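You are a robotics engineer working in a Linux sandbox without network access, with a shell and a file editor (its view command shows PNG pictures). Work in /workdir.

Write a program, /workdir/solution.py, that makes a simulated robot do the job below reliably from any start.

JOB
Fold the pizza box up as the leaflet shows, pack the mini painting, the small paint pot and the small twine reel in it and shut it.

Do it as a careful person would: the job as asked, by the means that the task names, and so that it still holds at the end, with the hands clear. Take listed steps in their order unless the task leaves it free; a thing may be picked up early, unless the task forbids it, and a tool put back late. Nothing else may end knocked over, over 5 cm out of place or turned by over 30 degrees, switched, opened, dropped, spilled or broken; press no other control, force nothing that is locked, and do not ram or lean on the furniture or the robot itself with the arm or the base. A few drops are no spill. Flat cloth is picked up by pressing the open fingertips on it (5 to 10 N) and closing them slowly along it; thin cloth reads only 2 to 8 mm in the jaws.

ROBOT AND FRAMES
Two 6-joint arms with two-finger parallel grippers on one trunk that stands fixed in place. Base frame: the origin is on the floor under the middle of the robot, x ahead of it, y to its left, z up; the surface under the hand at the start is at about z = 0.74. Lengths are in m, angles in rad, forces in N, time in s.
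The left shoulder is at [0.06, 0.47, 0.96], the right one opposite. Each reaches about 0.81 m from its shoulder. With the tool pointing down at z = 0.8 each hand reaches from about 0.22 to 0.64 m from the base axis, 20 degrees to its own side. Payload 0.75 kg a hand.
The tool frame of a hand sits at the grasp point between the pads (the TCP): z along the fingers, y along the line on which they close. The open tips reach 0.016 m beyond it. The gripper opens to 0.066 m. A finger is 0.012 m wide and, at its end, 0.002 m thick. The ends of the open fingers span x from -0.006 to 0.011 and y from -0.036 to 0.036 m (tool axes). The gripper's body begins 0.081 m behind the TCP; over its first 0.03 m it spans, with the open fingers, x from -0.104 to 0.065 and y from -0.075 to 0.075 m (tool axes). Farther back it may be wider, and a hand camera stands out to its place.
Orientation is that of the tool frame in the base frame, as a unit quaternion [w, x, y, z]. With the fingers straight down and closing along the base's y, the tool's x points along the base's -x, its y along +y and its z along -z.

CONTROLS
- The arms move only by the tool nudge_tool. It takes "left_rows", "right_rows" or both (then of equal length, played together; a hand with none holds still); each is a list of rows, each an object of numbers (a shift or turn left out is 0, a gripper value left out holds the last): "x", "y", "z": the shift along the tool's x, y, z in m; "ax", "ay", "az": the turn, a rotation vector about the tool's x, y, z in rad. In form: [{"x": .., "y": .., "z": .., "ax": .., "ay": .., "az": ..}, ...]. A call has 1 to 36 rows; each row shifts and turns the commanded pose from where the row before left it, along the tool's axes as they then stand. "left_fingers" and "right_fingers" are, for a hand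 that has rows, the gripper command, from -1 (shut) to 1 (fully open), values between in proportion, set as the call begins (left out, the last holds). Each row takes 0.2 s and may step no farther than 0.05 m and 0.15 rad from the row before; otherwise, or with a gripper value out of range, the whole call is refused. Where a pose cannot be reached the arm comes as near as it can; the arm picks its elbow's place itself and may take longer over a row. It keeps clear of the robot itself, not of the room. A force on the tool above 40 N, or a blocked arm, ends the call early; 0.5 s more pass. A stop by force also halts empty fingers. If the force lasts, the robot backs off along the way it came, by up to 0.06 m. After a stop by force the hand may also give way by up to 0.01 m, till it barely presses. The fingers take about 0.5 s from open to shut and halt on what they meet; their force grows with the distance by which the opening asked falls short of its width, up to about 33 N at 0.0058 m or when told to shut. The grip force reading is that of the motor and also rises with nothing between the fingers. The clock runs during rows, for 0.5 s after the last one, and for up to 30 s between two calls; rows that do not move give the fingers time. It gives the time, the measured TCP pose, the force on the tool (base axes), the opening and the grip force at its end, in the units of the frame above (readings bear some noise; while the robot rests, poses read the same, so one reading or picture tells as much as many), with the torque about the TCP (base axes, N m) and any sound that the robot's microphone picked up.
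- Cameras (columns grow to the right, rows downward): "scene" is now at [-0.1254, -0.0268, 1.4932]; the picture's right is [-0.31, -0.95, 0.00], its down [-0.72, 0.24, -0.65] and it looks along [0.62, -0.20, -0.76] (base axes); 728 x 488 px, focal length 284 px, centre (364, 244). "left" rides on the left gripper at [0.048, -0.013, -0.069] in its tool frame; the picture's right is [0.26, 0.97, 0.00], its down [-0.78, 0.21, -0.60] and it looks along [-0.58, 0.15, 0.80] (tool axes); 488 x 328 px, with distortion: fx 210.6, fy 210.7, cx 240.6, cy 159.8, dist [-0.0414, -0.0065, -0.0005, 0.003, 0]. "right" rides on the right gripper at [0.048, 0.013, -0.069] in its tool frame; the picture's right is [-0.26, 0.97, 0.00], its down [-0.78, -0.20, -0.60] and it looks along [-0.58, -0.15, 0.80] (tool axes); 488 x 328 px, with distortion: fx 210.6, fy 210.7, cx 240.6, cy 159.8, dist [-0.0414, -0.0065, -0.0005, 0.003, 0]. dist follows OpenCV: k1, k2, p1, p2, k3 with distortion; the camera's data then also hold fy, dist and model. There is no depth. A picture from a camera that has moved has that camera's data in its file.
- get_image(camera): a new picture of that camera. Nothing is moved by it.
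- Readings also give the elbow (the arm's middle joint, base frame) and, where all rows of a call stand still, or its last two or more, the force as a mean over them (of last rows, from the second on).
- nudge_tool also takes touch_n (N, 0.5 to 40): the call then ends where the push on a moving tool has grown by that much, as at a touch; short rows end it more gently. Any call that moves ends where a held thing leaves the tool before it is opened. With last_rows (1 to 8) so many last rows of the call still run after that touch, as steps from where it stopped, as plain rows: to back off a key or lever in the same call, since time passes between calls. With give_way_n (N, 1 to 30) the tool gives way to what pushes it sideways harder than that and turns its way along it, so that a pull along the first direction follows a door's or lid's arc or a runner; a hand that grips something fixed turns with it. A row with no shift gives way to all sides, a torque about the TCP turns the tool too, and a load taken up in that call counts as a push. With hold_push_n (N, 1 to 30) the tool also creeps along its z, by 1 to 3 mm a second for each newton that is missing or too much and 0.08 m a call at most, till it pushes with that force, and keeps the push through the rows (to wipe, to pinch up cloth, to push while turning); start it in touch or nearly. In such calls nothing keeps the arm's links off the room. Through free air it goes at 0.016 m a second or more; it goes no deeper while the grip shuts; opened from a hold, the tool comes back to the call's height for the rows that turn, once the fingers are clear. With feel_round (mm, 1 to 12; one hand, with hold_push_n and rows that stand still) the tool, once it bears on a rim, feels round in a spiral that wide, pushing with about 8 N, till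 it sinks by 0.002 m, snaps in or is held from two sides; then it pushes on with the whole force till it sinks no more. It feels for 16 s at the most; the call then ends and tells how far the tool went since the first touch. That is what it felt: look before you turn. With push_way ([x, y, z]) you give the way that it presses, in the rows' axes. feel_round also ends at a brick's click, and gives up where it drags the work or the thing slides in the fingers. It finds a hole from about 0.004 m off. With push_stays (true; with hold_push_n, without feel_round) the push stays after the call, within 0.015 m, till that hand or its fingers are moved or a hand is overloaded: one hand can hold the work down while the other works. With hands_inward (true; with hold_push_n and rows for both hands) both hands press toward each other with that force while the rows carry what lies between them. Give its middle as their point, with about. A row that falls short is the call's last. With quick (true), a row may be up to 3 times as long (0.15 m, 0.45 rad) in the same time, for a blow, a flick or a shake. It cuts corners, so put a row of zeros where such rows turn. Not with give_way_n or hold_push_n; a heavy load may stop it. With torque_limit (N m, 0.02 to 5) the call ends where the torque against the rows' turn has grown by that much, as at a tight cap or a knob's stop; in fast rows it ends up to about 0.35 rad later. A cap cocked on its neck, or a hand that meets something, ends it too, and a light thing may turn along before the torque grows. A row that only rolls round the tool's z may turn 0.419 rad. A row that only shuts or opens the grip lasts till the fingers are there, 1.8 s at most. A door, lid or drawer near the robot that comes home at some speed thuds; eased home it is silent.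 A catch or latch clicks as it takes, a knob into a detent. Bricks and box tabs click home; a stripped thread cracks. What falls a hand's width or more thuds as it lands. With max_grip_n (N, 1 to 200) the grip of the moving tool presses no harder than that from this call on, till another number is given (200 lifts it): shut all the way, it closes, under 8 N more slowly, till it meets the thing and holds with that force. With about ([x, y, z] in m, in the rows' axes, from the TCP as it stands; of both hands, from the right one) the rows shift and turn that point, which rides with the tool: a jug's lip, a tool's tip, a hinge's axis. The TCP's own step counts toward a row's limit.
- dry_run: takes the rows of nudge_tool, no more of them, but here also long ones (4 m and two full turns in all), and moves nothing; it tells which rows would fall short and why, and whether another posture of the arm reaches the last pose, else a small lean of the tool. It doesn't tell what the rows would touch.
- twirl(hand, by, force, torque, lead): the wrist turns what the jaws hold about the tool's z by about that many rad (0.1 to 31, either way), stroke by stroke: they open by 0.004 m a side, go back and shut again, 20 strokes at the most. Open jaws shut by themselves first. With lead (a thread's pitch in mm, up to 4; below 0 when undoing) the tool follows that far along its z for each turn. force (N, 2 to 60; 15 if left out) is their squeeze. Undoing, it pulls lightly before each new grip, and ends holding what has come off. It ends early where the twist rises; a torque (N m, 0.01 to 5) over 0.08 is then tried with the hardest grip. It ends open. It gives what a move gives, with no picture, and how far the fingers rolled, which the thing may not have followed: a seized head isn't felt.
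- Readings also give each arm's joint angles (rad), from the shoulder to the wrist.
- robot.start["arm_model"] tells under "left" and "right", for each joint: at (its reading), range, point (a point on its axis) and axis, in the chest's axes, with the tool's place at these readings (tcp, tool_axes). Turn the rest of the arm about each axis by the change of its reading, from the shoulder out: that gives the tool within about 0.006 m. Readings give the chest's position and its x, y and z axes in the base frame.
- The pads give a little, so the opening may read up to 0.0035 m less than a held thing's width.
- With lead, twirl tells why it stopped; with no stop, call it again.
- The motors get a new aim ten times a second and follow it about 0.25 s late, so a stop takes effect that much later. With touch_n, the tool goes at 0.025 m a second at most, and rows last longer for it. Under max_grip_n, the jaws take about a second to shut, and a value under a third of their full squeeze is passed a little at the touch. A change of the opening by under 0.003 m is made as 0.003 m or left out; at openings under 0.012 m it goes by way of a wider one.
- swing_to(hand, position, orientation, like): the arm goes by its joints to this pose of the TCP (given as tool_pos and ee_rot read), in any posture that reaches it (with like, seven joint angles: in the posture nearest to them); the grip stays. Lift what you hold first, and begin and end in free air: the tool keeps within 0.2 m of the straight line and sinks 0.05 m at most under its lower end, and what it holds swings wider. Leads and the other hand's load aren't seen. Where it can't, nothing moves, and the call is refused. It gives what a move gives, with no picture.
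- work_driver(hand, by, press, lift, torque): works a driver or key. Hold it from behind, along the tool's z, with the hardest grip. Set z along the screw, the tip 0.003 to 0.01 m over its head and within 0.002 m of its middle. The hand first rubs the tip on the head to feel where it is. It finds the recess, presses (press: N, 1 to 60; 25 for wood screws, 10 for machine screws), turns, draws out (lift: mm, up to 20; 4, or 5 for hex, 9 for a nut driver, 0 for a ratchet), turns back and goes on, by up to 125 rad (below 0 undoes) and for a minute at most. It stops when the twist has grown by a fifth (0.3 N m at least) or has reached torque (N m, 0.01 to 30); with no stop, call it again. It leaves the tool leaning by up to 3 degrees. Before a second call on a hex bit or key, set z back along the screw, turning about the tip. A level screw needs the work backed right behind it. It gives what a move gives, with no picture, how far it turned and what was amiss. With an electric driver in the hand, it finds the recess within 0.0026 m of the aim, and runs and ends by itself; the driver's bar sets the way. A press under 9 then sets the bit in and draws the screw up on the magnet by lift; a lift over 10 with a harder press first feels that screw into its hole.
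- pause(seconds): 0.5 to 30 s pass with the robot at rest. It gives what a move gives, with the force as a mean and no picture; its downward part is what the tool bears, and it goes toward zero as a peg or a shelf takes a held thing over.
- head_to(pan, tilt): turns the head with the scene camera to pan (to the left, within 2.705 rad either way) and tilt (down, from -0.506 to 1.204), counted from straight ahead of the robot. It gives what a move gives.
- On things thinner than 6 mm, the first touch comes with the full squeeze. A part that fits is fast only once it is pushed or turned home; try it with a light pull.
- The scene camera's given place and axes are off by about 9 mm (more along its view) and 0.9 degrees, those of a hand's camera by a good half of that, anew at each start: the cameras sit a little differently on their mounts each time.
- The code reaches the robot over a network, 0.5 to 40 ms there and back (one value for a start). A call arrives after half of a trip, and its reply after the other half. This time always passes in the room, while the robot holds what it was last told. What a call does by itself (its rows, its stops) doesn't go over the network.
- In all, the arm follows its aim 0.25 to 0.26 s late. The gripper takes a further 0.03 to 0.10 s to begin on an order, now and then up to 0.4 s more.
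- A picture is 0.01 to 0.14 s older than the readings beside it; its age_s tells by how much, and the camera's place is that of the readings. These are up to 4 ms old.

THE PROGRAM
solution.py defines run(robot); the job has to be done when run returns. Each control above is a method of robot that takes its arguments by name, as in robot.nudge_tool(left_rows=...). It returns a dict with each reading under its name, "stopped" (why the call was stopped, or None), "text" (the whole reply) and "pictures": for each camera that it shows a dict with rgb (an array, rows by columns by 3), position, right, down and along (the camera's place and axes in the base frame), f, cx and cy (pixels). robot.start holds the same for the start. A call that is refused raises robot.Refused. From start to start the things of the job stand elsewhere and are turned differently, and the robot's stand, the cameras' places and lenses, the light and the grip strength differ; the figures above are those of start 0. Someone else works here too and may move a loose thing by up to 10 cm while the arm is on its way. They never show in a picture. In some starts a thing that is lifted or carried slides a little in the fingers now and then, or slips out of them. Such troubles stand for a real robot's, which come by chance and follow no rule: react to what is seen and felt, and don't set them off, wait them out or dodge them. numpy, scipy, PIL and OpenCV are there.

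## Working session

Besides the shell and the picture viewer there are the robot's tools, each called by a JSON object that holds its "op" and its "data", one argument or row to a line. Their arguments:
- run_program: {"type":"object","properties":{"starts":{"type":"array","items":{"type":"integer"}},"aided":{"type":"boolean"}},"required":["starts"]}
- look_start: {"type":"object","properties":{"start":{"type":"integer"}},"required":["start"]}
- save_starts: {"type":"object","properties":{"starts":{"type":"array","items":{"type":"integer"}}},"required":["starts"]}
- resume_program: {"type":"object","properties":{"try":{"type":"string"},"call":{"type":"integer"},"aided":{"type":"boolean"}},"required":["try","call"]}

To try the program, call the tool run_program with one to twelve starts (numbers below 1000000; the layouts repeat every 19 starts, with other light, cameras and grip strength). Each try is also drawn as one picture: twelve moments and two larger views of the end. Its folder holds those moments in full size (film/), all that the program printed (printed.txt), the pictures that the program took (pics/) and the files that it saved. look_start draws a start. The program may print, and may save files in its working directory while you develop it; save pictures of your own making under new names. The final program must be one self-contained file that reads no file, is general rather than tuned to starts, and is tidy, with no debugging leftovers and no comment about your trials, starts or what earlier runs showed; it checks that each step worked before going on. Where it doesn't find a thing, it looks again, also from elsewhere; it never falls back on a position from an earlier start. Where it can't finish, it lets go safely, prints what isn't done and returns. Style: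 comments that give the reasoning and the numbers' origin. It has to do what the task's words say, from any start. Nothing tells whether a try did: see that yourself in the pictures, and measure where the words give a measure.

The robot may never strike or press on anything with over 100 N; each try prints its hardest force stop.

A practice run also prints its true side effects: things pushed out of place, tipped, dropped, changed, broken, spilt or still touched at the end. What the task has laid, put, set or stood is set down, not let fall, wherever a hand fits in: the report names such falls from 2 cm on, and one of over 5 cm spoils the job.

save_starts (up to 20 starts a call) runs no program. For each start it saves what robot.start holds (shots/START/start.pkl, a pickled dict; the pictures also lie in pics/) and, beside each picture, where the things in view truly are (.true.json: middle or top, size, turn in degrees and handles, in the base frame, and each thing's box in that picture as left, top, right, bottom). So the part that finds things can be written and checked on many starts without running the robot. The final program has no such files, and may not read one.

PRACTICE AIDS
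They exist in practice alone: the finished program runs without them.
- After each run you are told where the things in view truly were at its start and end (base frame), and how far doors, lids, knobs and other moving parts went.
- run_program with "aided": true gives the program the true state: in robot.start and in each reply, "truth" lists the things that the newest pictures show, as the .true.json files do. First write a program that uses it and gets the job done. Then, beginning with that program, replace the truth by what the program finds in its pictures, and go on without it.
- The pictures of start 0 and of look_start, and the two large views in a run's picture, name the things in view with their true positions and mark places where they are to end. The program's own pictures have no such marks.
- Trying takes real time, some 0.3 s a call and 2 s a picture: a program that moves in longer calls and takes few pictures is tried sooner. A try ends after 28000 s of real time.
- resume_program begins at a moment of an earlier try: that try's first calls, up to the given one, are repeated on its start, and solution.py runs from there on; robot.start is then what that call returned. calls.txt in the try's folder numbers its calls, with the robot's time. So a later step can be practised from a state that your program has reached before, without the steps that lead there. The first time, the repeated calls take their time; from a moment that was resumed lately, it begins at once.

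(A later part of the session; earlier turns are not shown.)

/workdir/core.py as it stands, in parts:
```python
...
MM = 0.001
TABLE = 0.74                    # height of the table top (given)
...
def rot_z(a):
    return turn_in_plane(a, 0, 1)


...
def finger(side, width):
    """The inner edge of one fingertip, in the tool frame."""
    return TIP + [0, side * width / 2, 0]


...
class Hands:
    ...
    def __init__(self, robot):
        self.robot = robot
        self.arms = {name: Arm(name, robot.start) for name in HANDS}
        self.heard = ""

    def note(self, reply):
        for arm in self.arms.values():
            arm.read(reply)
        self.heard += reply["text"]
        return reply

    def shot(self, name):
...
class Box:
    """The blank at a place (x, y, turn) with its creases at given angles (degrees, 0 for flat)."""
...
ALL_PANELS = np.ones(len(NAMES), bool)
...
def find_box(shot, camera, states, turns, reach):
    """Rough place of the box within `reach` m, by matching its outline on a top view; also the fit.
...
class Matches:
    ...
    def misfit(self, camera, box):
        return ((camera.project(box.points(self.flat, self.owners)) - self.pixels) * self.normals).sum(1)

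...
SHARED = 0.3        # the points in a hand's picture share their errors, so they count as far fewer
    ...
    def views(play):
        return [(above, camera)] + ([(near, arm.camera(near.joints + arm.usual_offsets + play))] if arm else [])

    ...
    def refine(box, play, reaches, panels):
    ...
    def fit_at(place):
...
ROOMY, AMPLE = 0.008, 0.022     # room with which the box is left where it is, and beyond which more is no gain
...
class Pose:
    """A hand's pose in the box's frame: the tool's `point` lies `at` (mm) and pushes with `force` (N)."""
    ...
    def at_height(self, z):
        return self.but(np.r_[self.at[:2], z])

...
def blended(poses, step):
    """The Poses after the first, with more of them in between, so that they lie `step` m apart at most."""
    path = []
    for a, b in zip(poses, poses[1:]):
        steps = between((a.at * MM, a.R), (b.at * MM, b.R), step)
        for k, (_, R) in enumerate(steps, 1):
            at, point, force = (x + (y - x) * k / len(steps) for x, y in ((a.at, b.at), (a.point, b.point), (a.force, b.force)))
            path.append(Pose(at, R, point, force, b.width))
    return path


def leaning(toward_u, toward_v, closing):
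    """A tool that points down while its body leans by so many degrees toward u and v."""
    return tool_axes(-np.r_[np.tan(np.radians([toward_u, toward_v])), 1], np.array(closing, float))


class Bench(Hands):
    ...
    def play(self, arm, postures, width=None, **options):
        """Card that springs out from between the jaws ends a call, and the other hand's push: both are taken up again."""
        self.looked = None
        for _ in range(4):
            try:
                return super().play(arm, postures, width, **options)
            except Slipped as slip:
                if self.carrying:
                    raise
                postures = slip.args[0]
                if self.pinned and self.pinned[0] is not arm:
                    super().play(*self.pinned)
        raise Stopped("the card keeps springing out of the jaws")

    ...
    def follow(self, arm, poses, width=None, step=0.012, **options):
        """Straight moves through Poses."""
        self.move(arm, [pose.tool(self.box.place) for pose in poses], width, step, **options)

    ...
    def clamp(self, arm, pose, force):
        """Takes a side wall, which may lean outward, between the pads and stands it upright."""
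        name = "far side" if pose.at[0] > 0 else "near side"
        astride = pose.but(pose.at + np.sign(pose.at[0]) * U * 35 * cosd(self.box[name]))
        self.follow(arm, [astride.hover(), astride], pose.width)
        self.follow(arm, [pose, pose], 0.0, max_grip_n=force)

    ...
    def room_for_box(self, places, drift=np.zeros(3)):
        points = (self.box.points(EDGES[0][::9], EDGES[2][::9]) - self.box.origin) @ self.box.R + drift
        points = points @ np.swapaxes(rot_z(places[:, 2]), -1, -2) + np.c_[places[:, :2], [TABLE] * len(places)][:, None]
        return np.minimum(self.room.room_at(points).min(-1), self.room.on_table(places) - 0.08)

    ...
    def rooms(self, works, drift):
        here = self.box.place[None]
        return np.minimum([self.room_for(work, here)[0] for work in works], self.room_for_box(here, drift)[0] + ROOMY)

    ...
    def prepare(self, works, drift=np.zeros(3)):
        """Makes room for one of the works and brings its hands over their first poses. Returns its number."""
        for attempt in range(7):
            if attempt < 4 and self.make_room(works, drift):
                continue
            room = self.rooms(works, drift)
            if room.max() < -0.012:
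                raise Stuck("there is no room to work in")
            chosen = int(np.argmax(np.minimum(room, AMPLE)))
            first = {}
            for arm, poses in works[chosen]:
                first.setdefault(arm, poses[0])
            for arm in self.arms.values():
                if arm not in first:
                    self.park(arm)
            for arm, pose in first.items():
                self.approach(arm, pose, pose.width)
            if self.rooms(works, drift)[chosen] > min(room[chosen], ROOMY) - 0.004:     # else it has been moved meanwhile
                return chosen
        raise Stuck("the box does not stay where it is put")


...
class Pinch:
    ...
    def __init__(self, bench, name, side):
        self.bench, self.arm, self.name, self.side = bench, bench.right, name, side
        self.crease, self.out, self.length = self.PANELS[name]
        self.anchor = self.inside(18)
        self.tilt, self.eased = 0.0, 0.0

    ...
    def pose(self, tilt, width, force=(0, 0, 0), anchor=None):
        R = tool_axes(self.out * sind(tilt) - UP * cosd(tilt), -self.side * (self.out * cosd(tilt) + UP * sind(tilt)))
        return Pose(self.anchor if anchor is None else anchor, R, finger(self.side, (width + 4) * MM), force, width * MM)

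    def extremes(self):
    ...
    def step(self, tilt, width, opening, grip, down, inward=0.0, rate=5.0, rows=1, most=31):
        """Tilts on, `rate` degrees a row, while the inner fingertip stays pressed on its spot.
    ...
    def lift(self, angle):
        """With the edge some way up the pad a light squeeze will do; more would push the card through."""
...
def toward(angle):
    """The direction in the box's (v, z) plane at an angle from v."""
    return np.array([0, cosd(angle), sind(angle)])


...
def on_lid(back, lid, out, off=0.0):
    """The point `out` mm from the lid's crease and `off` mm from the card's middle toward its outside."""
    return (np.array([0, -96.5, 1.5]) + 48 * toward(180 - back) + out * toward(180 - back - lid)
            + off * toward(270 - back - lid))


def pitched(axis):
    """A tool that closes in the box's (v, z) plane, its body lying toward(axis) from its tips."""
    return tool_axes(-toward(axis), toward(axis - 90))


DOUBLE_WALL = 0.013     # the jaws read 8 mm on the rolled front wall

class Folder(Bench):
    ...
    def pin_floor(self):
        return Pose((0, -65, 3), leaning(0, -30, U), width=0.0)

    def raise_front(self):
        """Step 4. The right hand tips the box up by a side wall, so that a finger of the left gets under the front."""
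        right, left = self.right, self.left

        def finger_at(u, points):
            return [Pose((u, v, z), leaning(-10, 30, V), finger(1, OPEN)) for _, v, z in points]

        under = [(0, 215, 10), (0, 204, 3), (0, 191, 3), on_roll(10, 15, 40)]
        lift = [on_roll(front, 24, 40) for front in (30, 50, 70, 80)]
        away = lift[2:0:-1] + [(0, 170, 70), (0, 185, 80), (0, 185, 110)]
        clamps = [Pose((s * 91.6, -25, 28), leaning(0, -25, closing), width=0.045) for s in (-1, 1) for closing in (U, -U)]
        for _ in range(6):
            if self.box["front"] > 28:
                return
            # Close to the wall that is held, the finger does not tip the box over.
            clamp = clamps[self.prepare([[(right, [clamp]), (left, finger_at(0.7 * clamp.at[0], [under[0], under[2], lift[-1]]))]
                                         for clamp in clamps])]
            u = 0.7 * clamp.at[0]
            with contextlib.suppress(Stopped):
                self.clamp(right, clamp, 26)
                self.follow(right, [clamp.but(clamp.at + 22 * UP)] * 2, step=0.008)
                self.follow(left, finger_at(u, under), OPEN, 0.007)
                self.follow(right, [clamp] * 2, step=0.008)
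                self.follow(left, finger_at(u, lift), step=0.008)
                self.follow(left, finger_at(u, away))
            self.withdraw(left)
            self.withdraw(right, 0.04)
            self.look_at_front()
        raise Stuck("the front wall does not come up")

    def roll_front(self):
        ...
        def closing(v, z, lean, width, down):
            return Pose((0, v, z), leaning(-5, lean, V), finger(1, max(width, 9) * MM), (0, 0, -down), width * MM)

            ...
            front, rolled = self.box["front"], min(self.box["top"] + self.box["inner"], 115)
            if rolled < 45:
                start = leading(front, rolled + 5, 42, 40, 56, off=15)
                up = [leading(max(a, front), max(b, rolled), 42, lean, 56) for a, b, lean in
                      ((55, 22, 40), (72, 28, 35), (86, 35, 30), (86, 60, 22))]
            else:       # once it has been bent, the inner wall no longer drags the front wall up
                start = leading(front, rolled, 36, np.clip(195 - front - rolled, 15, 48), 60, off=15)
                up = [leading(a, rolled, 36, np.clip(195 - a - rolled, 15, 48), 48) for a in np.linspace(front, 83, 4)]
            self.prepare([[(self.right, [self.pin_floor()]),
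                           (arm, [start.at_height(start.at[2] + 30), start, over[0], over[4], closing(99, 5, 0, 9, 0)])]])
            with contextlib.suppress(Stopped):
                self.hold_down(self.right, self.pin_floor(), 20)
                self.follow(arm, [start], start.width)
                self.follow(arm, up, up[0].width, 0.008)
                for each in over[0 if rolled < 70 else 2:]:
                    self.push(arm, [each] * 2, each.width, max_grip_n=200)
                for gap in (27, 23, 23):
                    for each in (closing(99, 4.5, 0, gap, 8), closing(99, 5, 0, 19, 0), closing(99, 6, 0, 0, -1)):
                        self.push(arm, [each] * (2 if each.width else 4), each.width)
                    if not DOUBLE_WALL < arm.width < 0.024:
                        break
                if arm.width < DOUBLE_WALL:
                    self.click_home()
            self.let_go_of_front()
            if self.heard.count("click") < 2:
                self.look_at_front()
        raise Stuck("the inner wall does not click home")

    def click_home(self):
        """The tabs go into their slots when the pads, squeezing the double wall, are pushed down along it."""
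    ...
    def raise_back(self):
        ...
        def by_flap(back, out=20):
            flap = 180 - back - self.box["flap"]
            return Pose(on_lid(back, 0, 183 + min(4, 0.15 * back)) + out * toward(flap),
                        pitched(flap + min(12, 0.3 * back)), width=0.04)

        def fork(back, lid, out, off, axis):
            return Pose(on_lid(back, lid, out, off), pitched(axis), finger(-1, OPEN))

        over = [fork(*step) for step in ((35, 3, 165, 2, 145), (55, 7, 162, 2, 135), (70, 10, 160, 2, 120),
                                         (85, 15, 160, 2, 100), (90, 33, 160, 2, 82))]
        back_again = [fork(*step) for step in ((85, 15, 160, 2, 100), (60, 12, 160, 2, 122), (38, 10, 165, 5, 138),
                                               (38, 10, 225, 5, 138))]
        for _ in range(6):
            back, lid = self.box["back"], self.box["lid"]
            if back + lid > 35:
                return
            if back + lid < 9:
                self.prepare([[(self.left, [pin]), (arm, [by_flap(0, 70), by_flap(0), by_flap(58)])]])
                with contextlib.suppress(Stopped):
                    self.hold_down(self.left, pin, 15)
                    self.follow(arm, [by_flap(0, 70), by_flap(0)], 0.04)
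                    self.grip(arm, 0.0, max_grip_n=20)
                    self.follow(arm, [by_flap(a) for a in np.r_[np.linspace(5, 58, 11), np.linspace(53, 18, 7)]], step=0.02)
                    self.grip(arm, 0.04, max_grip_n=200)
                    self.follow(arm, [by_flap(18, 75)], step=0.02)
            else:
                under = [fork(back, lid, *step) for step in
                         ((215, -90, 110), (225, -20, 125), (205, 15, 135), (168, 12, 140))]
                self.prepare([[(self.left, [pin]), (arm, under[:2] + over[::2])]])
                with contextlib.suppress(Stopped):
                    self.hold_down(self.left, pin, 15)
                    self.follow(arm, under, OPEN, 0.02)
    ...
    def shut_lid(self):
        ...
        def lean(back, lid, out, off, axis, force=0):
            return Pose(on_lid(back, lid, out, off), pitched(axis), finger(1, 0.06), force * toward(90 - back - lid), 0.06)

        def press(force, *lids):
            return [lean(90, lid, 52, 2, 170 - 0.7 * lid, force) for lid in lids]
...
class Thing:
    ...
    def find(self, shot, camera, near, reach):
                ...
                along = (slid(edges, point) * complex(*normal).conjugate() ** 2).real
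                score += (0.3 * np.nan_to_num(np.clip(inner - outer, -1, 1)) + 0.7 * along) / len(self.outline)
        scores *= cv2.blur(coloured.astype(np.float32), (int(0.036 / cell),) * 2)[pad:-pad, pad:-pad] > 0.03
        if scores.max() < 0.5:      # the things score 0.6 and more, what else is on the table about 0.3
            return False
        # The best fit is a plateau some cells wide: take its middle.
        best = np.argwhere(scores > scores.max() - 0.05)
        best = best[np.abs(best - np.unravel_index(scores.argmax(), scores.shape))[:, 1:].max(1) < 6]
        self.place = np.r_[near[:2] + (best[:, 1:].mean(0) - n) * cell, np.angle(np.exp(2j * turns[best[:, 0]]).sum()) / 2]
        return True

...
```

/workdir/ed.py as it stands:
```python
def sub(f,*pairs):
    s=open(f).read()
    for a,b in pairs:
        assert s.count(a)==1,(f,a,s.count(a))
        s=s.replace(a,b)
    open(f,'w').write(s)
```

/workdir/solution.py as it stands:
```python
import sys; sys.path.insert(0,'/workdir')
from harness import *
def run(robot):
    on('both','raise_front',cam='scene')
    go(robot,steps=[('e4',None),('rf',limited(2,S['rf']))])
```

```bash
cd /workdir; cat src/c_box.py src/d_room.py
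```

```text
# ---------------------------------------------------------------- the box

def _panels():
    """The blank's panels in mm, measured on hand-camera pictures of the flat blank.

    The box's frame lies on the table under the middle of the bottom: v (its y) points to the
    front wall, u (its x) to the side that is far from the robot. Each entry: parent, two points
    of the crease (walking from the first to the second, the panel lies to the left), outline."""
    def whole(half):
        return half + [(-u, v) for u, v in reversed(half)]

    panels = {
        "bottom": (None, None, whole([(91.6, 96.5), (91.6, -96.5)])),
        "front": ("bottom", ((-90, 96.5), (90, 96.5)), whole([(92.7, 144.7), (92.7, 96.5)])),
        "top": ("front", ((-90, 144.7), (90, 144.7)), whole([(88.7, 151.0), (88.9, 144.7)])),
        "inner": ("top", ((-90, 151.0), (90, 151.0)),
                  whole([(34.5, 198.3), (34.5, 201.2), (67.5, 201.2), (67.5, 198.3), (86.2, 198.3),
                         (88.7, 151.0)])),
        "back": ("bottom", ((90, -96.5), (-90, -96.5)), whole([(92.0, -96.5), (92.0, -144.4)])),
        "lid": ("back", ((90, -144.4), (-90, -144.4)), whole([(87.0, -144.4), (87.0, -327.4)])),
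        "flap": ("lid", ((90, -327.4), (-90, -327.4)), whole([(82.5, -327.4), (70.6, -367.6)])),
    }
    far = {
        "side": ("bottom", ((91.6, 90), (91.6, -90)),
                 [(91.6, 93.2), (139.6, 93.2), (139.6, -93.2), (91.6, -93.2)]),
        "front ear": ("side", ((90, 93.2), (140, 93.2)),
                      [(94.8, 93.2), (94.8, 153.7), (128, 153.7), (137.8, 134.5), (137.8, 93.2)]),
        "back ear": ("side", ((140, -93.2), (90, -93.2)),
                     [(137.7, -93.2), (137.7, -128.6), (127.8, -148.2), (94.8, -148.2), (94.8, -93.2)]),
        "wing": ("lid", ((87, -150), (87, -320)),
                 [(87, -150.4), (98.4, -154.5), (111, -166.5), (120, -180), (127, -194.4), (127, -305.3),
                  (87, -321.4)]),
    }
    for name, (parent, crease, outline) in far.items():
        for end, s in (("far ", 1), ("near ", -1)):
            panels[end + name] = (end + parent if parent in far else parent,
                                  [(s * u, v) for u, v in crease][::s],
                                  [(s * u, v) for u, v in outline][::s])
    return panels


def _flat(points, z=0.0):
    """Points of the flat blank (mm) in m, z counted from the middle of the card."""
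    return np.column_stack([np.array(points, float) * MM, np.full(len(points), z)])


PANELS = _panels()
NAMES = list(PANELS)
OUTLINES = [_flat(outline) for _, _, outline in PANELS.values()]
HINGES = [(NAMES.index(parent), _flat(crease)) for parent, crease, _ in list(PANELS.values())[1:]]

# Which panel lies where on the flat blank (0 for none, else its number and 1), in 0.3 mm cells.
MAP_CELL, MAP_HALF = 0.0003, 1240
PANEL_MAP = np.max([drawn([outline], MAP_CELL, MAP_HALF) * np.uint8(k + 1)
                    for k, outline in enumerate(OUTLINES)], axis=0)


def panel_at(u, v):
    i, j = (np.clip(x / MAP_CELL + MAP_HALF + 0.5, 0, 2 * MAP_HALF).astype(int) for x in (u, v))
    return PANEL_MAP[i, j].astype(int) - 1


def _samples(lines):
    """Points 5 mm apart on lines (panel, start, end): the points, 1 mm steps along, their panels."""
    found = [(a + unit(b - a) * s, unit(b - a) * MM, k) for k, a, b in lines
             for s in np.arange(0.003, np.linalg.norm(b - a) - 0.002, 0.005)]
    return tuple(np.array(column) for column in zip(*found))


EDGES = _samples((k, a + UP * z, b + UP * z) for k, outline in enumerate(OUTLINES)
                 for a, b in zip(outline, np.roll(outline, -1, 0)) for z in (CARD / 2, -CARD / 2))
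# The front's crease is broken by the slots, and the roll's two creases blur into one.
CREASES = _samples((k, a + (b - a) * 0.08 + UP * CARD / 2, b + (a - b) * 0.08 + UP * CARD / 2)
                   for k, (_, (a, b)) in enumerate(HINGES, 1) if NAMES[k] not in ("front", "top", "inner"))


class Box:
    """The blank at a place (x, y, turn) with its creases at given angles (degrees, 0 for flat)."""

    def __init__(self, place, angles=None):
        self.place = np.array(place, float)
        self.angles = np.zeros(len(NAMES)) if angles is None else angles
        self.R, self.origin = rot_z(place[2]), np.array([place[0], place[1], TABLE])
        turns, shifts = [self.R], [self.origin + UP * CARD / 2]
        for angle, (parent, (a, b)) in zip(self.angles[1:], HINGES):
            turns.append(turns[parent] @ rot(unit(b - a) * np.radians(angle)) if angle else turns[parent])
            shifts.append(shifts[parent] + (turns[parent] - turns[-1]) @ a)
        self.turns, self.shifts = np.array(turns), np.array(shifts)

    def __getitem__(self, name):
        return self.angles[NAMES.index(name)]

    def bent(self, angles):
        new = self.angles.copy()
        new[[NAMES.index(name) for name in angles]] = list(angles.values())
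        return Box(self.place, new)

    def points(self, flat, panels):
        """Points of the flat blank, on the given panels, in the base frame."""
        return (self.turns[panels] @ flat[:, :, None])[:, :, 0] + self.shifts[panels]

    def cloud(self):
        """Points all over the card, about 2 cm apart."""
        u, v = np.mgrid[-0.14:0.141:0.02, -0.36:0.21:0.02].reshape(2, -1)
        on = panel_at(u, v) >= 0
        return self.points(np.vstack([EDGES[0][::4], np.column_stack([u, v, 0 * u])[on]]),
                           np.r_[EDGES[2][::4], panel_at(u, v)[on]])

    def cast(self, eye, rays):
        """The panel that each ray meets first (-1 for none), and after how many ray lengths."""
        start = ((eye - self.shifts)[:, None] @ self.turns).astype(np.float32)
        way = (rays @ self.turns).astype(np.float32) + np.float32(1e-9)
        nearest = np.full(way.shape[:2], np.inf, np.float32)
        for z in (-CARD / 2, 0.0, CARD / 2):
            s = (z - start[..., 2]) / way[..., 2]
            met = panel_at(start[..., 0] + s * way[..., 0], start[..., 1] + s * way[..., 1])
            hit = (met == np.arange(len(NAMES))[:, None]) & (s > 0)
            nearest = np.where(hit, np.minimum(nearest, s), nearest)
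        return np.where(np.isfinite(nearest).any(0), nearest.argmin(0), -1), nearest.min(0)


def carried_by(names):
    """Which panels move when the named creases do."""
    moving = np.isin(NAMES, list(names))
    for k, (parent, _) in enumerate(HINGES, 1):
        moving[k] |= moving[parent]
    return moving


# ---------------------------------------------------------------- seeing the box

Fit = collections.namedtuple("Fit", "score box play share")
ALL_PANELS = np.ones(len(NAMES), bool)
CARD_TINT = 0.08            # halfway between the table's and the card's


def card_votes(rgb):
    """1 where a picture shows card and -1 where it shows something else; dark or unseen spots abstain."""
    light, tint = rgb.mean(-1), tint_of(rgb)
    card = (light > 0.2) & (tint > CARD_TINT) & (tint < 0.33) & (rgb[..., 1] < 0.94 * rgb[..., 0])
    return card.astype(float) - ((light > 0.5) & (tint < 0.05))


def covered(votes, camera, box):
    """The sum of the votes in the box's silhouette."""
    mask = np.zeros(votes.shape, np.uint8)
    for k, outline in enumerate(OUTLINES):
        corners = camera.project(box.points(outline, [k] * len(outline)))
        cv2.fillPoly(mask, [np.round(corners * 16).astype(np.int32)], 1, shift=4)
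    return votes[mask > 0].sum()


def find_box(shot, camera, states, turns, reach):
    """Rough place of the box within `reach` m, by matching its outline on a top view; also the fit.

    states are boxes at the place expected, folded in each way that it may be."""
    cell, half, box = 0.004, 115, states[0]
    steps = np.arange(-reach - 0.4, reach + 0.4, cell)
    xs, ys = box.place[0] + steps, box.place[1] + steps
    votes = card_votes(level_view(shot.rgb, camera, xs, ys, TABLE + CARD))
    corners = np.vstack(OUTLINES), np.repeat(np.arange(len(NAMES)), [len(each) for each in OUTLINES])
    shapes = {}
    for turn in box.place[2] + np.radians(turns):
        bands = []
        for state in states:
            points = Box([*box.place[:2], turn], state.angles).points(*corners)
            shadow = camera.on_level(camera.project(points), TABLE + CARD) - box.origin
            shape = drawn([shadow[corners[1] == k] for k in range(len(NAMES))], cell, half)
            bands.append(ringed(shape, 3) - cv2.erode(shape, disc(3)))
        shapes[turn] = np.where(np.ptp(bands, axis=0) == 0, bands[0], 0)    # only what all states share
    place, fit = best_match(votes, xs, ys, shapes)
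    return Box(place, box.angles), fit


def edge_frames(camera, points, ahead):
    """Pixels of edge points, with each edge's direction and normal in the picture."""
    at = camera.project(points)
    tangent = unit(camera.project(ahead) - at)
    return at, tangent, np.column_stack([tangent[:, 1], -tangent[:, 0]])


class Matches:
    """The box's edges as found in a shot, within `reach` px of where the camera should see them."""

    def __init__(self, shot, camera, box, reach, panels=ALL_PANELS):
        parts = [self.borders(shot, camera, box, reach, panels)]
        if shot.name != "scene" and reach <= 8:         # creases are faint: trust them only when close
            parts.append(self.creases(shot, camera, box, reach, panels))
        flat, owners, pixels, normals, heights, stakes = (np.concatenate(part) for part in zip(*parts))
        found = heights > 0.06
        self.flat, self.owners = flat[found], owners[found]
        self.pixels, self.normals = pixels[found], normals[found]
        self.stakes, self.missed = stakes[found], stakes[~found].sum()  # what it counts if an edge is not there

    @staticmethod
    def in_view(shot, camera, box, samples, panels):
        flat, step, owners = (column[panels[samples[2]]] for column in samples)
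        points = box.points(flat, owners)
        seen = shot.shows(camera.project(points)) & (camera.depth(points) > 0.03)
        return flat[seen], owners[seen], points[seen], box.points(flat + step, owners)[seen]

    def borders(self, shot, camera, box, reach, panels):
        flat, owners, points, ahead = self.in_view(shot, camera, box, EDGES, panels)
        # An edge is a border where a ray 0.5 mm to one side meets its panel, and rays 0.5 mm and
        # 3 px to the other side go on for at least 6 mm.
        rays = points - camera.t
        far = np.linalg.norm(rays, axis=1)
        aside = unit(np.cross(ahead - points, rays))
        (met_a, far_a), (met_b, far_b) = (box.cast(camera.t, rays + aside * s) for s in (0.0005, -0.0005))
        past = 1 + 0.006 / far
        out_a = (met_b == owners) & (far_a > past) & (met_a != owners)
        use = np.flatnonzero(out_a | (met_a == owners) & (far_b > past) & (met_b != owners))
        outside = (aside * np.where(out_a, 3, -3)[:, None] * (far / camera.lens[0])[:, None])[use]
        behind, beyond = box.cast(camera.t, rays[use] + outside)
        wide = beyond > past[use]
        use, outside, on_card = use[wide], outside[wide], behind[wide] >= 0
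        at, tangent, normal = edge_frames(camera, points[use], ahead[use])
        normal *= np.sign(((camera.project(points[use] + outside) - at) * normal).sum(1))[:, None]

        steps = np.arange(-reach - 3, reach + 3.1, 0.5)
        light, tint = (profiles(image, at, tangent, normal, steps) for image in (shot.light, shot.tint))
        inner, outer = light[:, 4:-8], light[:, 8:-4]
        card_in, card_out = tint[:, :-12] > CARD_TINT, tint[:, 12:] > CARD_TINT
        # In the card's shadow the table is no lighter than the card, but still not brown.
        step = np.maximum(outer - inner, 0) + tint[:, 4:-8] - tint[:, 8:-4]
        on_table = step * (card_in & ~card_out & (light[:, 12:] > 0.35))
        shaded = 0.7 * np.abs(outer - inner) / (outer + inner + 0.2) * (card_in & card_out)
        shift, height = peaks(np.where(on_card[:, None], shaded, on_table), steps[6:-6])
        # Card before card often shows no edge, and the robot (dark and grey) may hide any.
        middle = len(steps) // 2
        hidden = ((light < 0.45) & (tint < CARD_TINT))[:, [middle - 6, middle + 6]].any(1)
        return flat[use], owners[use], at + normal * shift[:, None], normal, height, np.where(on_card, 0.2, 1) * ~hidden

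    def creases(self, shot, camera, box, reach, panels):
        flat, owners, points, ahead = self.in_view(shot, camera, box, CREASES, panels & (abs(box.angles) < 8))
        rays = points - camera.t
        use = (box.cast(camera.t, rays)[1] > 0.97) & ((rays * box.turns[owners][:, :, 2]).sum(1) < 0)
        at, tangent, normal = edge_frames(camera, points[use], ahead[use])
        steps = np.arange(-reach - 4, reach + 4.1, 0.5)
        light, tint = (profiles(image, at, tangent, normal, steps) for image in (shot.light, shot.tint))
        valley = np.minimum(light[:, :-16], light[:, 16:]) - light[:, 8:-8]
        shift, height = peaks(3 * valley * (np.minimum(tint[:, :-16], tint[:, 16:]) > CARD_TINT), steps[8:-8])
        return flat[use], owners[use], at + normal * shift[:, None], normal, height, np.zeros(len(at))

    def misfit(self, camera, box):
        return ((camera.project(box.points(self.flat, self.owners)) - self.pixels) * self.normals).sum(1)

    def tally(self, camera, box, within=1.0):
        """How many edge points are where they should be, and how many are not."""
        good = np.abs(self.misfit(camera, box)) < within
        return np.array([good.sum(), self.missed + self.stakes[~good].sum()])


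def fit_camera_to_box(shot, camera, box, reaches):
    """The camera's pose as the box shows it, and the number of edge points that agree."""
    for reach in reaches:
        found = Matches(shot, camera, box, reach)
        spread = np.r_[[0.02] * 3, [0.1] * 3] / max(1, reach / 4)
        camera = camera.moved(robust_fit(lambda x: (found.misfit(camera.moved(x), box), x / spread),
                                         np.zeros(6), max(0.4, reach / 6), 6))
    return camera, found.tally(camera, box)[0]


def match_fingers(shot, camera, reach):
    """Finds the hand's own fingers (dark on light); camera is given in the tool frame."""
    points, directions, sides = finger_outline(shot.width)
    at, tangent, normal = edge_frames(camera, points, points + directions * MM)
    normal = -normal * sides[:, None]
    steps = np.arange(-reach - 2, reach + 2.1, 0.5)
    light = profiles(shot.light, at, tangent, normal, steps)
    shift, height = peaks((light[:, 6:-2] - light[:, 2:-6]) * (light[:, :-8] < 0.45), steps[4:-4])
    found = height > 0.12
    return points[found], (at + normal * shift[:, None])[found], normal[found]


def fingers_in(shots, camera, reach):
    """The function that tells how far the fingers in the shots lie from where a camera sees them."""
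    points, pixels, normals = map(np.concatenate, zip(*[match_fingers(s, camera, reach) for s in shots]))
    return lambda camera: ((camera.project(points) - pixels) * normals).sum(1)


# Expected errors (given: about 9 mm and 0.9 degrees for the scene camera, half of that for a
# hand's, 2 to 6 degrees for the hand), per pixel of misfit. After the survey a joint's error
# still changes by some thousandths of a radian from posture to posture.
SCENE_SPREAD = np.r_[[0.009] * 3, [0.016] * 3]
MOUNT_SPREAD = SCENE_SPREAD * 0.6
JOINT_SPREAD = np.array([0.03, 0.015, 0.015, 0.06, 0.06, 0.06])
JOINT_PLAY = np.array([0.003, 0.002, 0.002, 0.003, 0.003, 0.003])
SHARED = 0.3        # the points in a hand's picture share their errors, so they count as far fewer


def fit_mount(arm, shots):
    """Where the hand's camera sits, as the fingers in its pictures show it."""
    fits = []
    for dx, dy in ((0, 0), (5, 0), (-5, 0), (0, 5), (0, -5)):
        x = np.array([dx, dy, 0, 0, 0, 0]) * MM
        for reach in (20, 10, 5, 2):
            misfit = fingers_in(shots, arm.given_camera.moved(x), reach)
            x = robust_fit(lambda x: (misfit(arm.given_camera.moved(x)), x / MOUNT_SPREAD),
                           x, max(0.4, reach / 6), 6)
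        fits.append(((np.abs(misfit(arm.given_camera.moved(x))) < 0.7).sum(), x))
    return max(fits, key=lambda fit: fit[0])[1]


def calibrate(arms, above, camera, box, views):
    """Fits the flat blank's place, the scene camera and both arms' errors to all pictures at once.

    views holds (a hand's shot, its camera as the blank shows it). Sets the arms' errors and
    returns the scene camera's error, the box and the median misfit in px."""
    found = [(shot, Matches(shot, seen, box, 2)) for shot, seen in views]
    from_above = Matches(above, camera, box, 2)
    fingers = [fingers_in([s for s, _ in views if s.name == arm.name], arm.given_camera.moved(arm.mount), 2)
               for arm in arms.values()]

    def residuals(x):
        box, scene = Box(x[:3]), x[3:9]
        r, prior = [from_above.misfit(above.given.moved(scene), box)], [scene / SCENE_SPREAD]
        for arm, misfit, own in zip(arms.values(), fingers, x[9:].reshape(-1, 12)):
            arm.usual_offsets, arm.mount = own[:6], own[6:]
            r.append(2 * misfit(arm.given_camera.moved(arm.mount)))
            r += [SHARED * matches.misfit(arm.camera(shot.joints + own[:6]), box)
                  for shot, matches in found if shot.name == arm.name]
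            prior += [own[:6] / JOINT_SPREAD, arm.mount / MOUNT_SPREAD]
        return np.concatenate(r), np.concatenate(prior)

    x = np.concatenate([box.place, camera.t - above.given.t, rotvec(camera.R @ above.given.R.T)]
                       + [np.r_[arm.usual_offsets, arm.mount] for arm in arms.values()])
    for scale in (5, 0.6):
        x = robust_fit(residuals, x, scale, 5)
    return x[3:9], Box(x[:3]), np.median(np.abs(residuals(x)[0]))


LOCKED = {"front", "top", "inner", "far side", "near side", "far front ear", "near front ear"}     # by the tabs


def track(box, above, camera, guesses, arm=None, near=None):
    """The box as the scene camera's shot `above` and a hand's shot `near` show it.

    guesses lists the states {crease: angle} that the creases just worked on may be in. Returns
    the box, the arm's errors in this posture and the share of the edges that were found."""
    worked = {name for guess in guesses for name in guess}
    moving = carried_by(worked)
    # Folded creases give by some degrees when their neighbours are worked on; flat and locked ones don't.
    giving = moving | (box.angles != 0) & ~(np.isin(NAMES, list(LOCKED)) & (box["top"] + box["inner"] > 175))
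    # Edges that are found say nothing of card that is left unexplained: 8 px of that count as one edge point.
    votes = card_votes(above.rgb) / 8

    def matches(box, play, reach, panels):
        # A pixel of the scene camera covers about three of a hand's.
        return [Matches(shot, seen, box, reach * k, panels) for k, (shot, seen) in zip((1, 2), views(play))]

    def views(play):
        return [(above, camera)] + ([(near, arm.camera(near.joints + arm.usual_offsets + play))] if arm else [])

    def judged(found, box, play, within):
        good, bad = sum(each.tally(seen, box, within) for each, (_, seen) in zip(found, views(play)))
        return Fit(good - bad + covered(votes, camera, box), box, play, good / (good + bad + 1))

    def refine(box, play, reaches, panels):
        loose = np.flatnonzero(panels & giving)
        spread = np.r_[0.05, 0.05, 0.2, [0.2 if NAMES[k] in worked else 0.05 for k in loose], JOINT_PLAY]
        before = np.r_[box.place, np.radians(box.angles[loose]), np.zeros(6)]
        x = np.r_[before[:-6], play]

        def state(x):
            angles = box.angles.copy()
            angles[loose] = np.degrees(x[3:-6])
            return Box(x[:3], angles), x[-6:]

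        def residuals(x):
            now, play = state(x)
            r = [weight * each.misfit(seen, now) for weight, each, (_, seen) in zip((1, 2 * SHARED), found, views(play))]
            return np.concatenate(r), (x - before) / spread

        for reach in reaches:
            found = matches(*state(x), reach, panels)
            x = robust_fit(residuals, x, max(0.4, reach / 4), 3)
        return judged(found, *state(x), 1.0)

    def fit_at(place):
        _, placed, play, _ = refine(Box(place, box.angles), np.zeros(6), (4, 2), ~moving)
        # Seen from one side, two angles of a panel can give nearly the same outline: try up to three.
        ranked = sorted((placed.bent(guess) for guess in guesses),
                        key=lambda bent: -judged(matches(bent, play, 1.5, moving), bent, play, 3.0).score)
        starts = []
        for bent in ranked or [placed]:
            if len(starts) < 3 and all(np.abs(bent.angles - other.angles).max() > 15 for other in starts):
                starts.append(bent)
        return max((refine(start, play, (3, 2, 1.5), ALL_PANELS) for start in starts), key=lambda fit: fit.score)

    turns = np.arange(-24, 25, 2)
    states = [box] + [box.bent(guess) for guess in guesses[::max(1, len(guesses) // 5)]]
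    fits = [fit_at(find_box(above, camera, states, turns, 0.12)[0].place)]
    if fits[0].share < 0.8:     # something else that is brown, like the table's edge, may have misled it
        found = Box(box.place, fits[0].box.angles)
        fits += [fit_at(box.place), refine(find_box(above, camera, [found], turns, 0.12)[0], np.zeros(6), (4, 2, 1.5), ALL_PANELS)]
    return max(fits, key=lambda fit: fit.score)[1:]


# ---------------------------------------------------------------- the things round the box

PLATE_FRONT, PLATE_TOP = 0.18, 0.845    # the robot keeps its hands this clear of its own base plate
TRAY = np.array([0.135, 0.055])         # half length and width
TRAY_TOP = TABLE + 0.025                # with the things on it
# The leaflet is an A3 sheet that leans back by about 30 degrees. On a top view at FIGURES_AT its two
# large pictures of the shut box measure 63 square cm each; they lie this far behind its foot and
# to the left of its middle.
LEAFLET_HALF, LEAFLET_LEAN, LEAFLET_TOP = 0.21, 30, TABLE + 0.265
FIGURES_AT, FIGURE_AREA, FIGURES = TABLE + 0.04, 0.0063, np.array([[0.0351, 0.101], [0.0295, -0.102]])


def rectangle(half):
    return np.array([[1, 1], [1, -1], [-1, -1], [-1, 1]]) * half


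def circle(radius):
    a = np.linspace(0, 2 * np.pi, 32, endpoint=False)
    return radius * np.column_stack([np.cos(a), np.sin(a)])


def turned_shapes(polygons, turns, cell, ring):
    """Templates for best_match: the polygons at each of the turns (degrees), with a ring round them."""
    half = int(max(np.linalg.norm(p, axis=1).max() for p in polygons) / cell) + ring + 2
    return {turn: ringed(drawn([p @ rot_z(turn)[:2, :2].T for p in polygons], cell, half), ring)
            for turn in np.radians(turns)}


def local(points, place):
    """Horizontal coordinates of points in the frame of a thing at place (x, y, turn)."""
    return (points[..., :2] - place[:2]) @ rot_z(place[2])[:2, :2]


class Room:
    """What the hands and the box have to keep clear of, from a scene picture without the arms."""

    CELL = 0.003
    XS, YS = np.arange(0.1, 0.95, CELL), np.arange(-0.9, 0.7, CELL)

    def __init__(self, shot, camera, box):
        view = level_view(shot.rgb, camera, self.XS, self.YS, TABLE + 0.008)
        light, tint = view.mean(-1), tint_of(view)
        # The tray is bluish grey; whatever else is not bare table may be a thing on it.
        bare = (np.abs(tint) < 0.04) & (light > 0.78)
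        votes = ((tint < -0.035) & (light > 0.52) & (light < 0.85)) - 1.0 * bare
        tray, fit = best_match(votes, self.XS, self.YS,
                               turned_shapes([rectangle(TRAY)], range(-90, 90, 2), self.CELL, 4))
        self.tray = tray if fit > 0.45 else None
        self.leaflet = self.find_leaflet(level_view(shot.rgb, camera, self.XS, self.YS, FIGURES_AT))

        # The table, or what is seen of it, ends at the first row or column with no bare spot.
        ends = (bare[:, np.abs(self.YS - box.place[1]) < 0.5].mean(1) < 0.08) & (self.XS < box.place[0])
        self.near_edge = self.XS[np.flatnonzero(ends).max(initial=0)]
        ends = ((light > 0.75)[np.abs(self.XS - 0.4) < 0.12].mean(0) < 0.3) & (self.YS < box.place[1] - 0.3)
        self.right_edge = self.YS[np.flatnonzero(ends).max(initial=0)]

    def find_leaflet(self, view):
        """The middle of the leaflet's foot and its turn."""
        _, _, sizes, middles = cv2.connectedComponentsWithStats((tint_of(view) > 0.12).astype(np.uint8))
        spots = middles[:, ::-1] * self.CELL + [self.XS[0], self.YS[0]]
        spots = spots[np.abs(sizes[:, 4] * self.CELL ** 2 / FIGURE_AREA - 1) < 0.3]
        apart = FIGURES[0] - FIGURES[1]
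        for left, right in itertools.permutations(spots, 2):
            turn = wrap(np.arctan2(*(left - right)[::-1]) - np.arctan2(*apart[::-1]))
            if abs(np.linalg.norm(left - right) - np.linalg.norm(apart)) < 0.012 and abs(turn) < 0.8:
                return np.r_[left - rot_z(turn)[:2, :2] @ FIGURES[0], turn]
        return None

    def on_table(self, points):
        return np.minimum(points[..., 0] - self.near_edge, points[..., 1] - self.right_edge)

    @staticmethod
    def from_plate(points):
        z = points[..., 2]      # the flat card passes under it
        return np.where(z > TABLE + 0.012, np.maximum(points[..., 0] - PLATE_FRONT, z - PLATE_TOP), 1.0)

    def room_at(self, points, tray=True):
        """How far points are from the base plate, the tray and the leaflet (below 0 inside)."""
        z = points[..., 2]
        tray = np.maximum((np.abs(local(points, self.tray)) - TRAY).max(-1), z - TRAY_TOP) if tray else 1.0
        behind, aside = np.moveaxis(local(points, self.leaflet), -1, 0)
        leaflet = np.maximum((z - TABLE) * sind(LEAFLET_LEAN) - behind * cosd(LEAFLET_LEAN),
                             np.maximum(np.abs(aside) - LEAFLET_HALF, z - LEAFLET_TOP))
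        return np.minimum(self.from_plate(points), np.minimum(tray, leaflet))
```

```bash
cd /workdir; cat mk.py; cat ed.py; python3 - <<'E'
from ed import sub
sub('src/f_fold.py',
("""                if arm.width < DOUBLE_WALL:
                    self.click_home()""","""                if SINGLE_WALL < arm.width < DOUBLE_WALL:
                    self.click_home()"""),
("""DOUBLE_WALL = 0.013     # the jaws read 8 mm on the rolled front wall""",
"""SINGLE_WALL, DOUBLE_WALL = 0.0055, 0.013    # the jaws read 8 mm on the rolled front wall: the bounds of that"""))
E
python3 mk.py; awk 'length>120 {print FILENAME": "FNR": "length}' src/*.py; python3 -m pyflakes core.py 2>&1 | head; head -20 core.py
```

```text
import glob
open('core.py','w').write(''.join(open(f).read() for f in sorted(glob.glob('src/*.py'))))
def sub(f,*pairs):
    s=open(f).read()
    for a,b in pairs:
        assert s.count(a)==1,(f,a,s.count(a))
        s=s.replace(a,b)
    open(f,'w').write(s)
src/c_box.py: 374: 121
src/c_box.py: 398: 131
src/e_job.py: 41: 128
src/e_job.py: 165: 122
src/e_job.py: 306: 121
src/e_job.py: 399: 122
src/f_fold.py: 32: 121
src/f_fold.py: 259: 123
src/f_fold.py: 264: 129
src/f_fold.py: 311: 122
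src/f_fold.py: 384: 124
src/f_fold.py: 408: 123
src/g_pack.py: 62: 123
python3.13: No module named pyflakes
import collections
import contextlib
import itertools
import re

import cv2
import numpy as np
from scipy.ndimage import map_coordinates
from scipy.spatial.transform import Rotation

MM = 0.001
TABLE = 0.74                    # height of the table top (given)
CARD = 0.003                    # thickness of the card
HANDS = ("left", "right")
UP = np.array([0.0, 0.0, 1.0])


class Stuck(Exception):
    """A step could not be done; the message says which."""
```

```bash
cd /workdir; python3 - <<'E'
from ed import sub
sub('src/a_base.py',("import collections\nimport contextlib","""\"\"\"Folds a pizza box from its flat blank as the leaflet shows, packs three things in it and shuts it.

The blank is known as a set of hinged panels. Before any work the errors of the cameras and of the
joint readings are measured on it. Every fold is then made with poses in the box's own frame, the
panels' angles are measured on new pictures, and what fell short is done again.\"\"\"

import collections
import contextlib"""))
sub('src/c_box.py',
("""            r = [weight * each.misfit(seen, now) for weight, each, (_, seen) in zip((1, 2 * SHARED), found, views(play))]
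""","""            r = [weight * each.misfit(seen, now)
                 for weight, each, (_, seen) in zip((1, 2 * SHARED), found, views(play))]
"""),
("""        found = Box(box.place, fits[0].box.angles)
        fits += [fit_at(box.place), refine(find_box(above, camera, [found], turns, 0.12)[0], np.zeros(6), (4, 2, 1.5), ALL_PANELS)]
""","""        again, _ = find_box(above, camera, [Box(box.place, fits[0].box.angles)], turns, 0.12)
        fits += [fit_at(box.place), refine(again, np.zeros(6), (4, 2, 1.5), ALL_PANELS)]
"""))
sub('src/e_job.py',
("""            at, point, force = (x + (y - x) * k / len(steps) for x, y in ((a.at, b.at), (a.point, b.point), (a.force, b.force)))
""","""            at, point, force = (x + (y - x) * k / len(steps)
                                for x, y in ((a.at, b.at), (a.point, b.point), (a.force, b.force)))
"""),
('''"""Card that springs out from between the jaws ends a call, and the other hand's push: both are taken up again."""''',
 '''"""Card that springs out of the jaws ends a call, and the other hand's push: both are taken up again."""'''),
("""        points = points @ np.swapaxes(rot_z(places[:, 2]), -1, -2) + np.c_[places[:, :2], [TABLE] * len(places)][:, None]
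""","""        origins = np.c_[places[:, :2], [TABLE] * len(places)]
        points = points @ np.swapaxes(rot_z(places[:, 2]), -1, -2) + origins[:, None]
"""),
("""            if self.rooms(works, drift)[chosen] > min(room[chosen], ROOMY) - 0.004:     # else it has been moved meanwhile
""","""            if self.rooms(works, drift)[chosen] > min(room[chosen], ROOMY) - 0.004:     # else it has been moved
"""))
sub('src/f_fold.py',
("""        return Pose(self.anchor if anchor is None else anchor, R, finger(self.side, (width + 4) * MM), force, width * MM)
""","""        at = self.anchor if anchor is None else anchor
        return Pose(at, R, finger(self.side, (width + 4) * MM), force, width * MM)
"""),
("""        clamps = [Pose((s * 91.6, -25, 28), leaning(0, -25, closing), width=0.045) for s in (-1, 1) for closing in (U, -U)]
""","""        clamps = [Pose((s * 91.6, -25, 28), leaning(0, -25, closing), width=0.045)
                  for s in (-1, 1) for closing in (U, -U)]
        extremes = [under[0], under[2], lift[-1]]
"""),
("""            clamp = clamps[self.prepare([[(right, [clamp]), (left, finger_at(0.7 * clamp.at[0], [under[0], under[2], lift[-1]]))]
""","""            clamp = clamps[self.prepare([[(right, [clamp]), (left, finger_at(0.7 * clamp.at[0], extremes))]
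"""),
("""            self.prepare([[(self.right, [self.pin_floor()]),
                           (arm, [start.at_height(start.at[2] + 30), start, over[0], over[4], closing(99, 5, 0, 9, 0)])]])
""","""            extremes = [start.at_height(start.at[2] + 30), start, over[0], over[4], closing(99, 5, 0, 9, 0)]
            self.prepare([[(self.right, [self.pin_floor()]), (arm, extremes)]])
"""),
("""                    self.follow(arm, [by_flap(a) for a in np.r_[np.linspace(5, 58, 11), np.linspace(53, 18, 7)]], step=0.02)
""","""                    self.follow(arm, up_and_down, step=0.02)
"""),
("""        over = [fork(*step) for step in ((35, 3, 165, 2, 145),""","""        up_and_down = [by_flap(a) for a in np.r_[np.linspace(5, 58, 11), np.linspace(53, 18, 7)]]
        over = [fork(*step) for step in ((35, 3, 165, 2, 145),"""),
("""            return Pose(on_lid(back, lid, out, off), pitched(axis), finger(1, 0.06), force * toward(90 - back - lid), 0.06)
""","""            return Pose(on_lid(back, lid, out, off), pitched(axis), finger(1, 0.06),
                        force * toward(90 - back - lid), 0.06)
"""))
sub('src/g_pack.py',
("""        self.place = np.r_[near[:2] + (best[:, 1:].mean(0) - n) * cell, np.angle(np.exp(2j * turns[best[:, 0]]).sum()) / 2]
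""","""        turn = np.angle(np.exp(2j * turns[best[:, 0]]).sum()) / 2
        self.place = np.r_[near[:2] + (best[:, 1:].mean(0) - n) * cell, turn]
"""))
E
grep -n "self.name\|p.name" src/f_fold.py harness.py | head
python3 - <<'E'
import sys; sys.path.insert(0,'/workdir')
from ed import sub
sub('/workdir/src/f_fold.py',("self.bench, self.arm, self.name, self.side = bench, bench.right, name, side","self.bench, self.arm, self.side = bench, bench.right, side"))
E
python3 mk.py; awk 'length>120 {print FILENAME": "FNR": "length}' src/*.py; python3 -c "import core" && cp core.py solution.py; wc solution.py
```

```text
src/f_fold.py:22:        self.bench, self.arm, self.name, self.side = bench, bench.right, name, side
harness.py:136:    st=[wrap_(n,f) for n,(_,f) in zip(names,j.steps())][first:names.index(last)+1 if last else None]
harness.py:152:            an=angle_now(j,name or p.name,p.arm); b=j.robot.fresh.get('pizza box')
  2166  14177 111441 solution.py
```

```bash
cd /workdir; python3 - <<'E'
from ed import sub
sub('src/b_arm.py',("""        self.heard = ""

    def note""","""        self.heard, self.time = "", 0.0

    def note"""),("""        self.heard += reply["text"]
""","""        self.heard += reply["text"]
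        self.time = reply["time"]
"""))
sub('src/g_pack.py',("""                    step()
                    break
""","""                    step()
                    print("Done after %.0f s: %s" % (self.time, name))
                    break
"""))
E
python3 mk.py; python3 -c "import core" && cp core.py solution.py; cp core.py old/core_117.py
```

```text
(no output)
```

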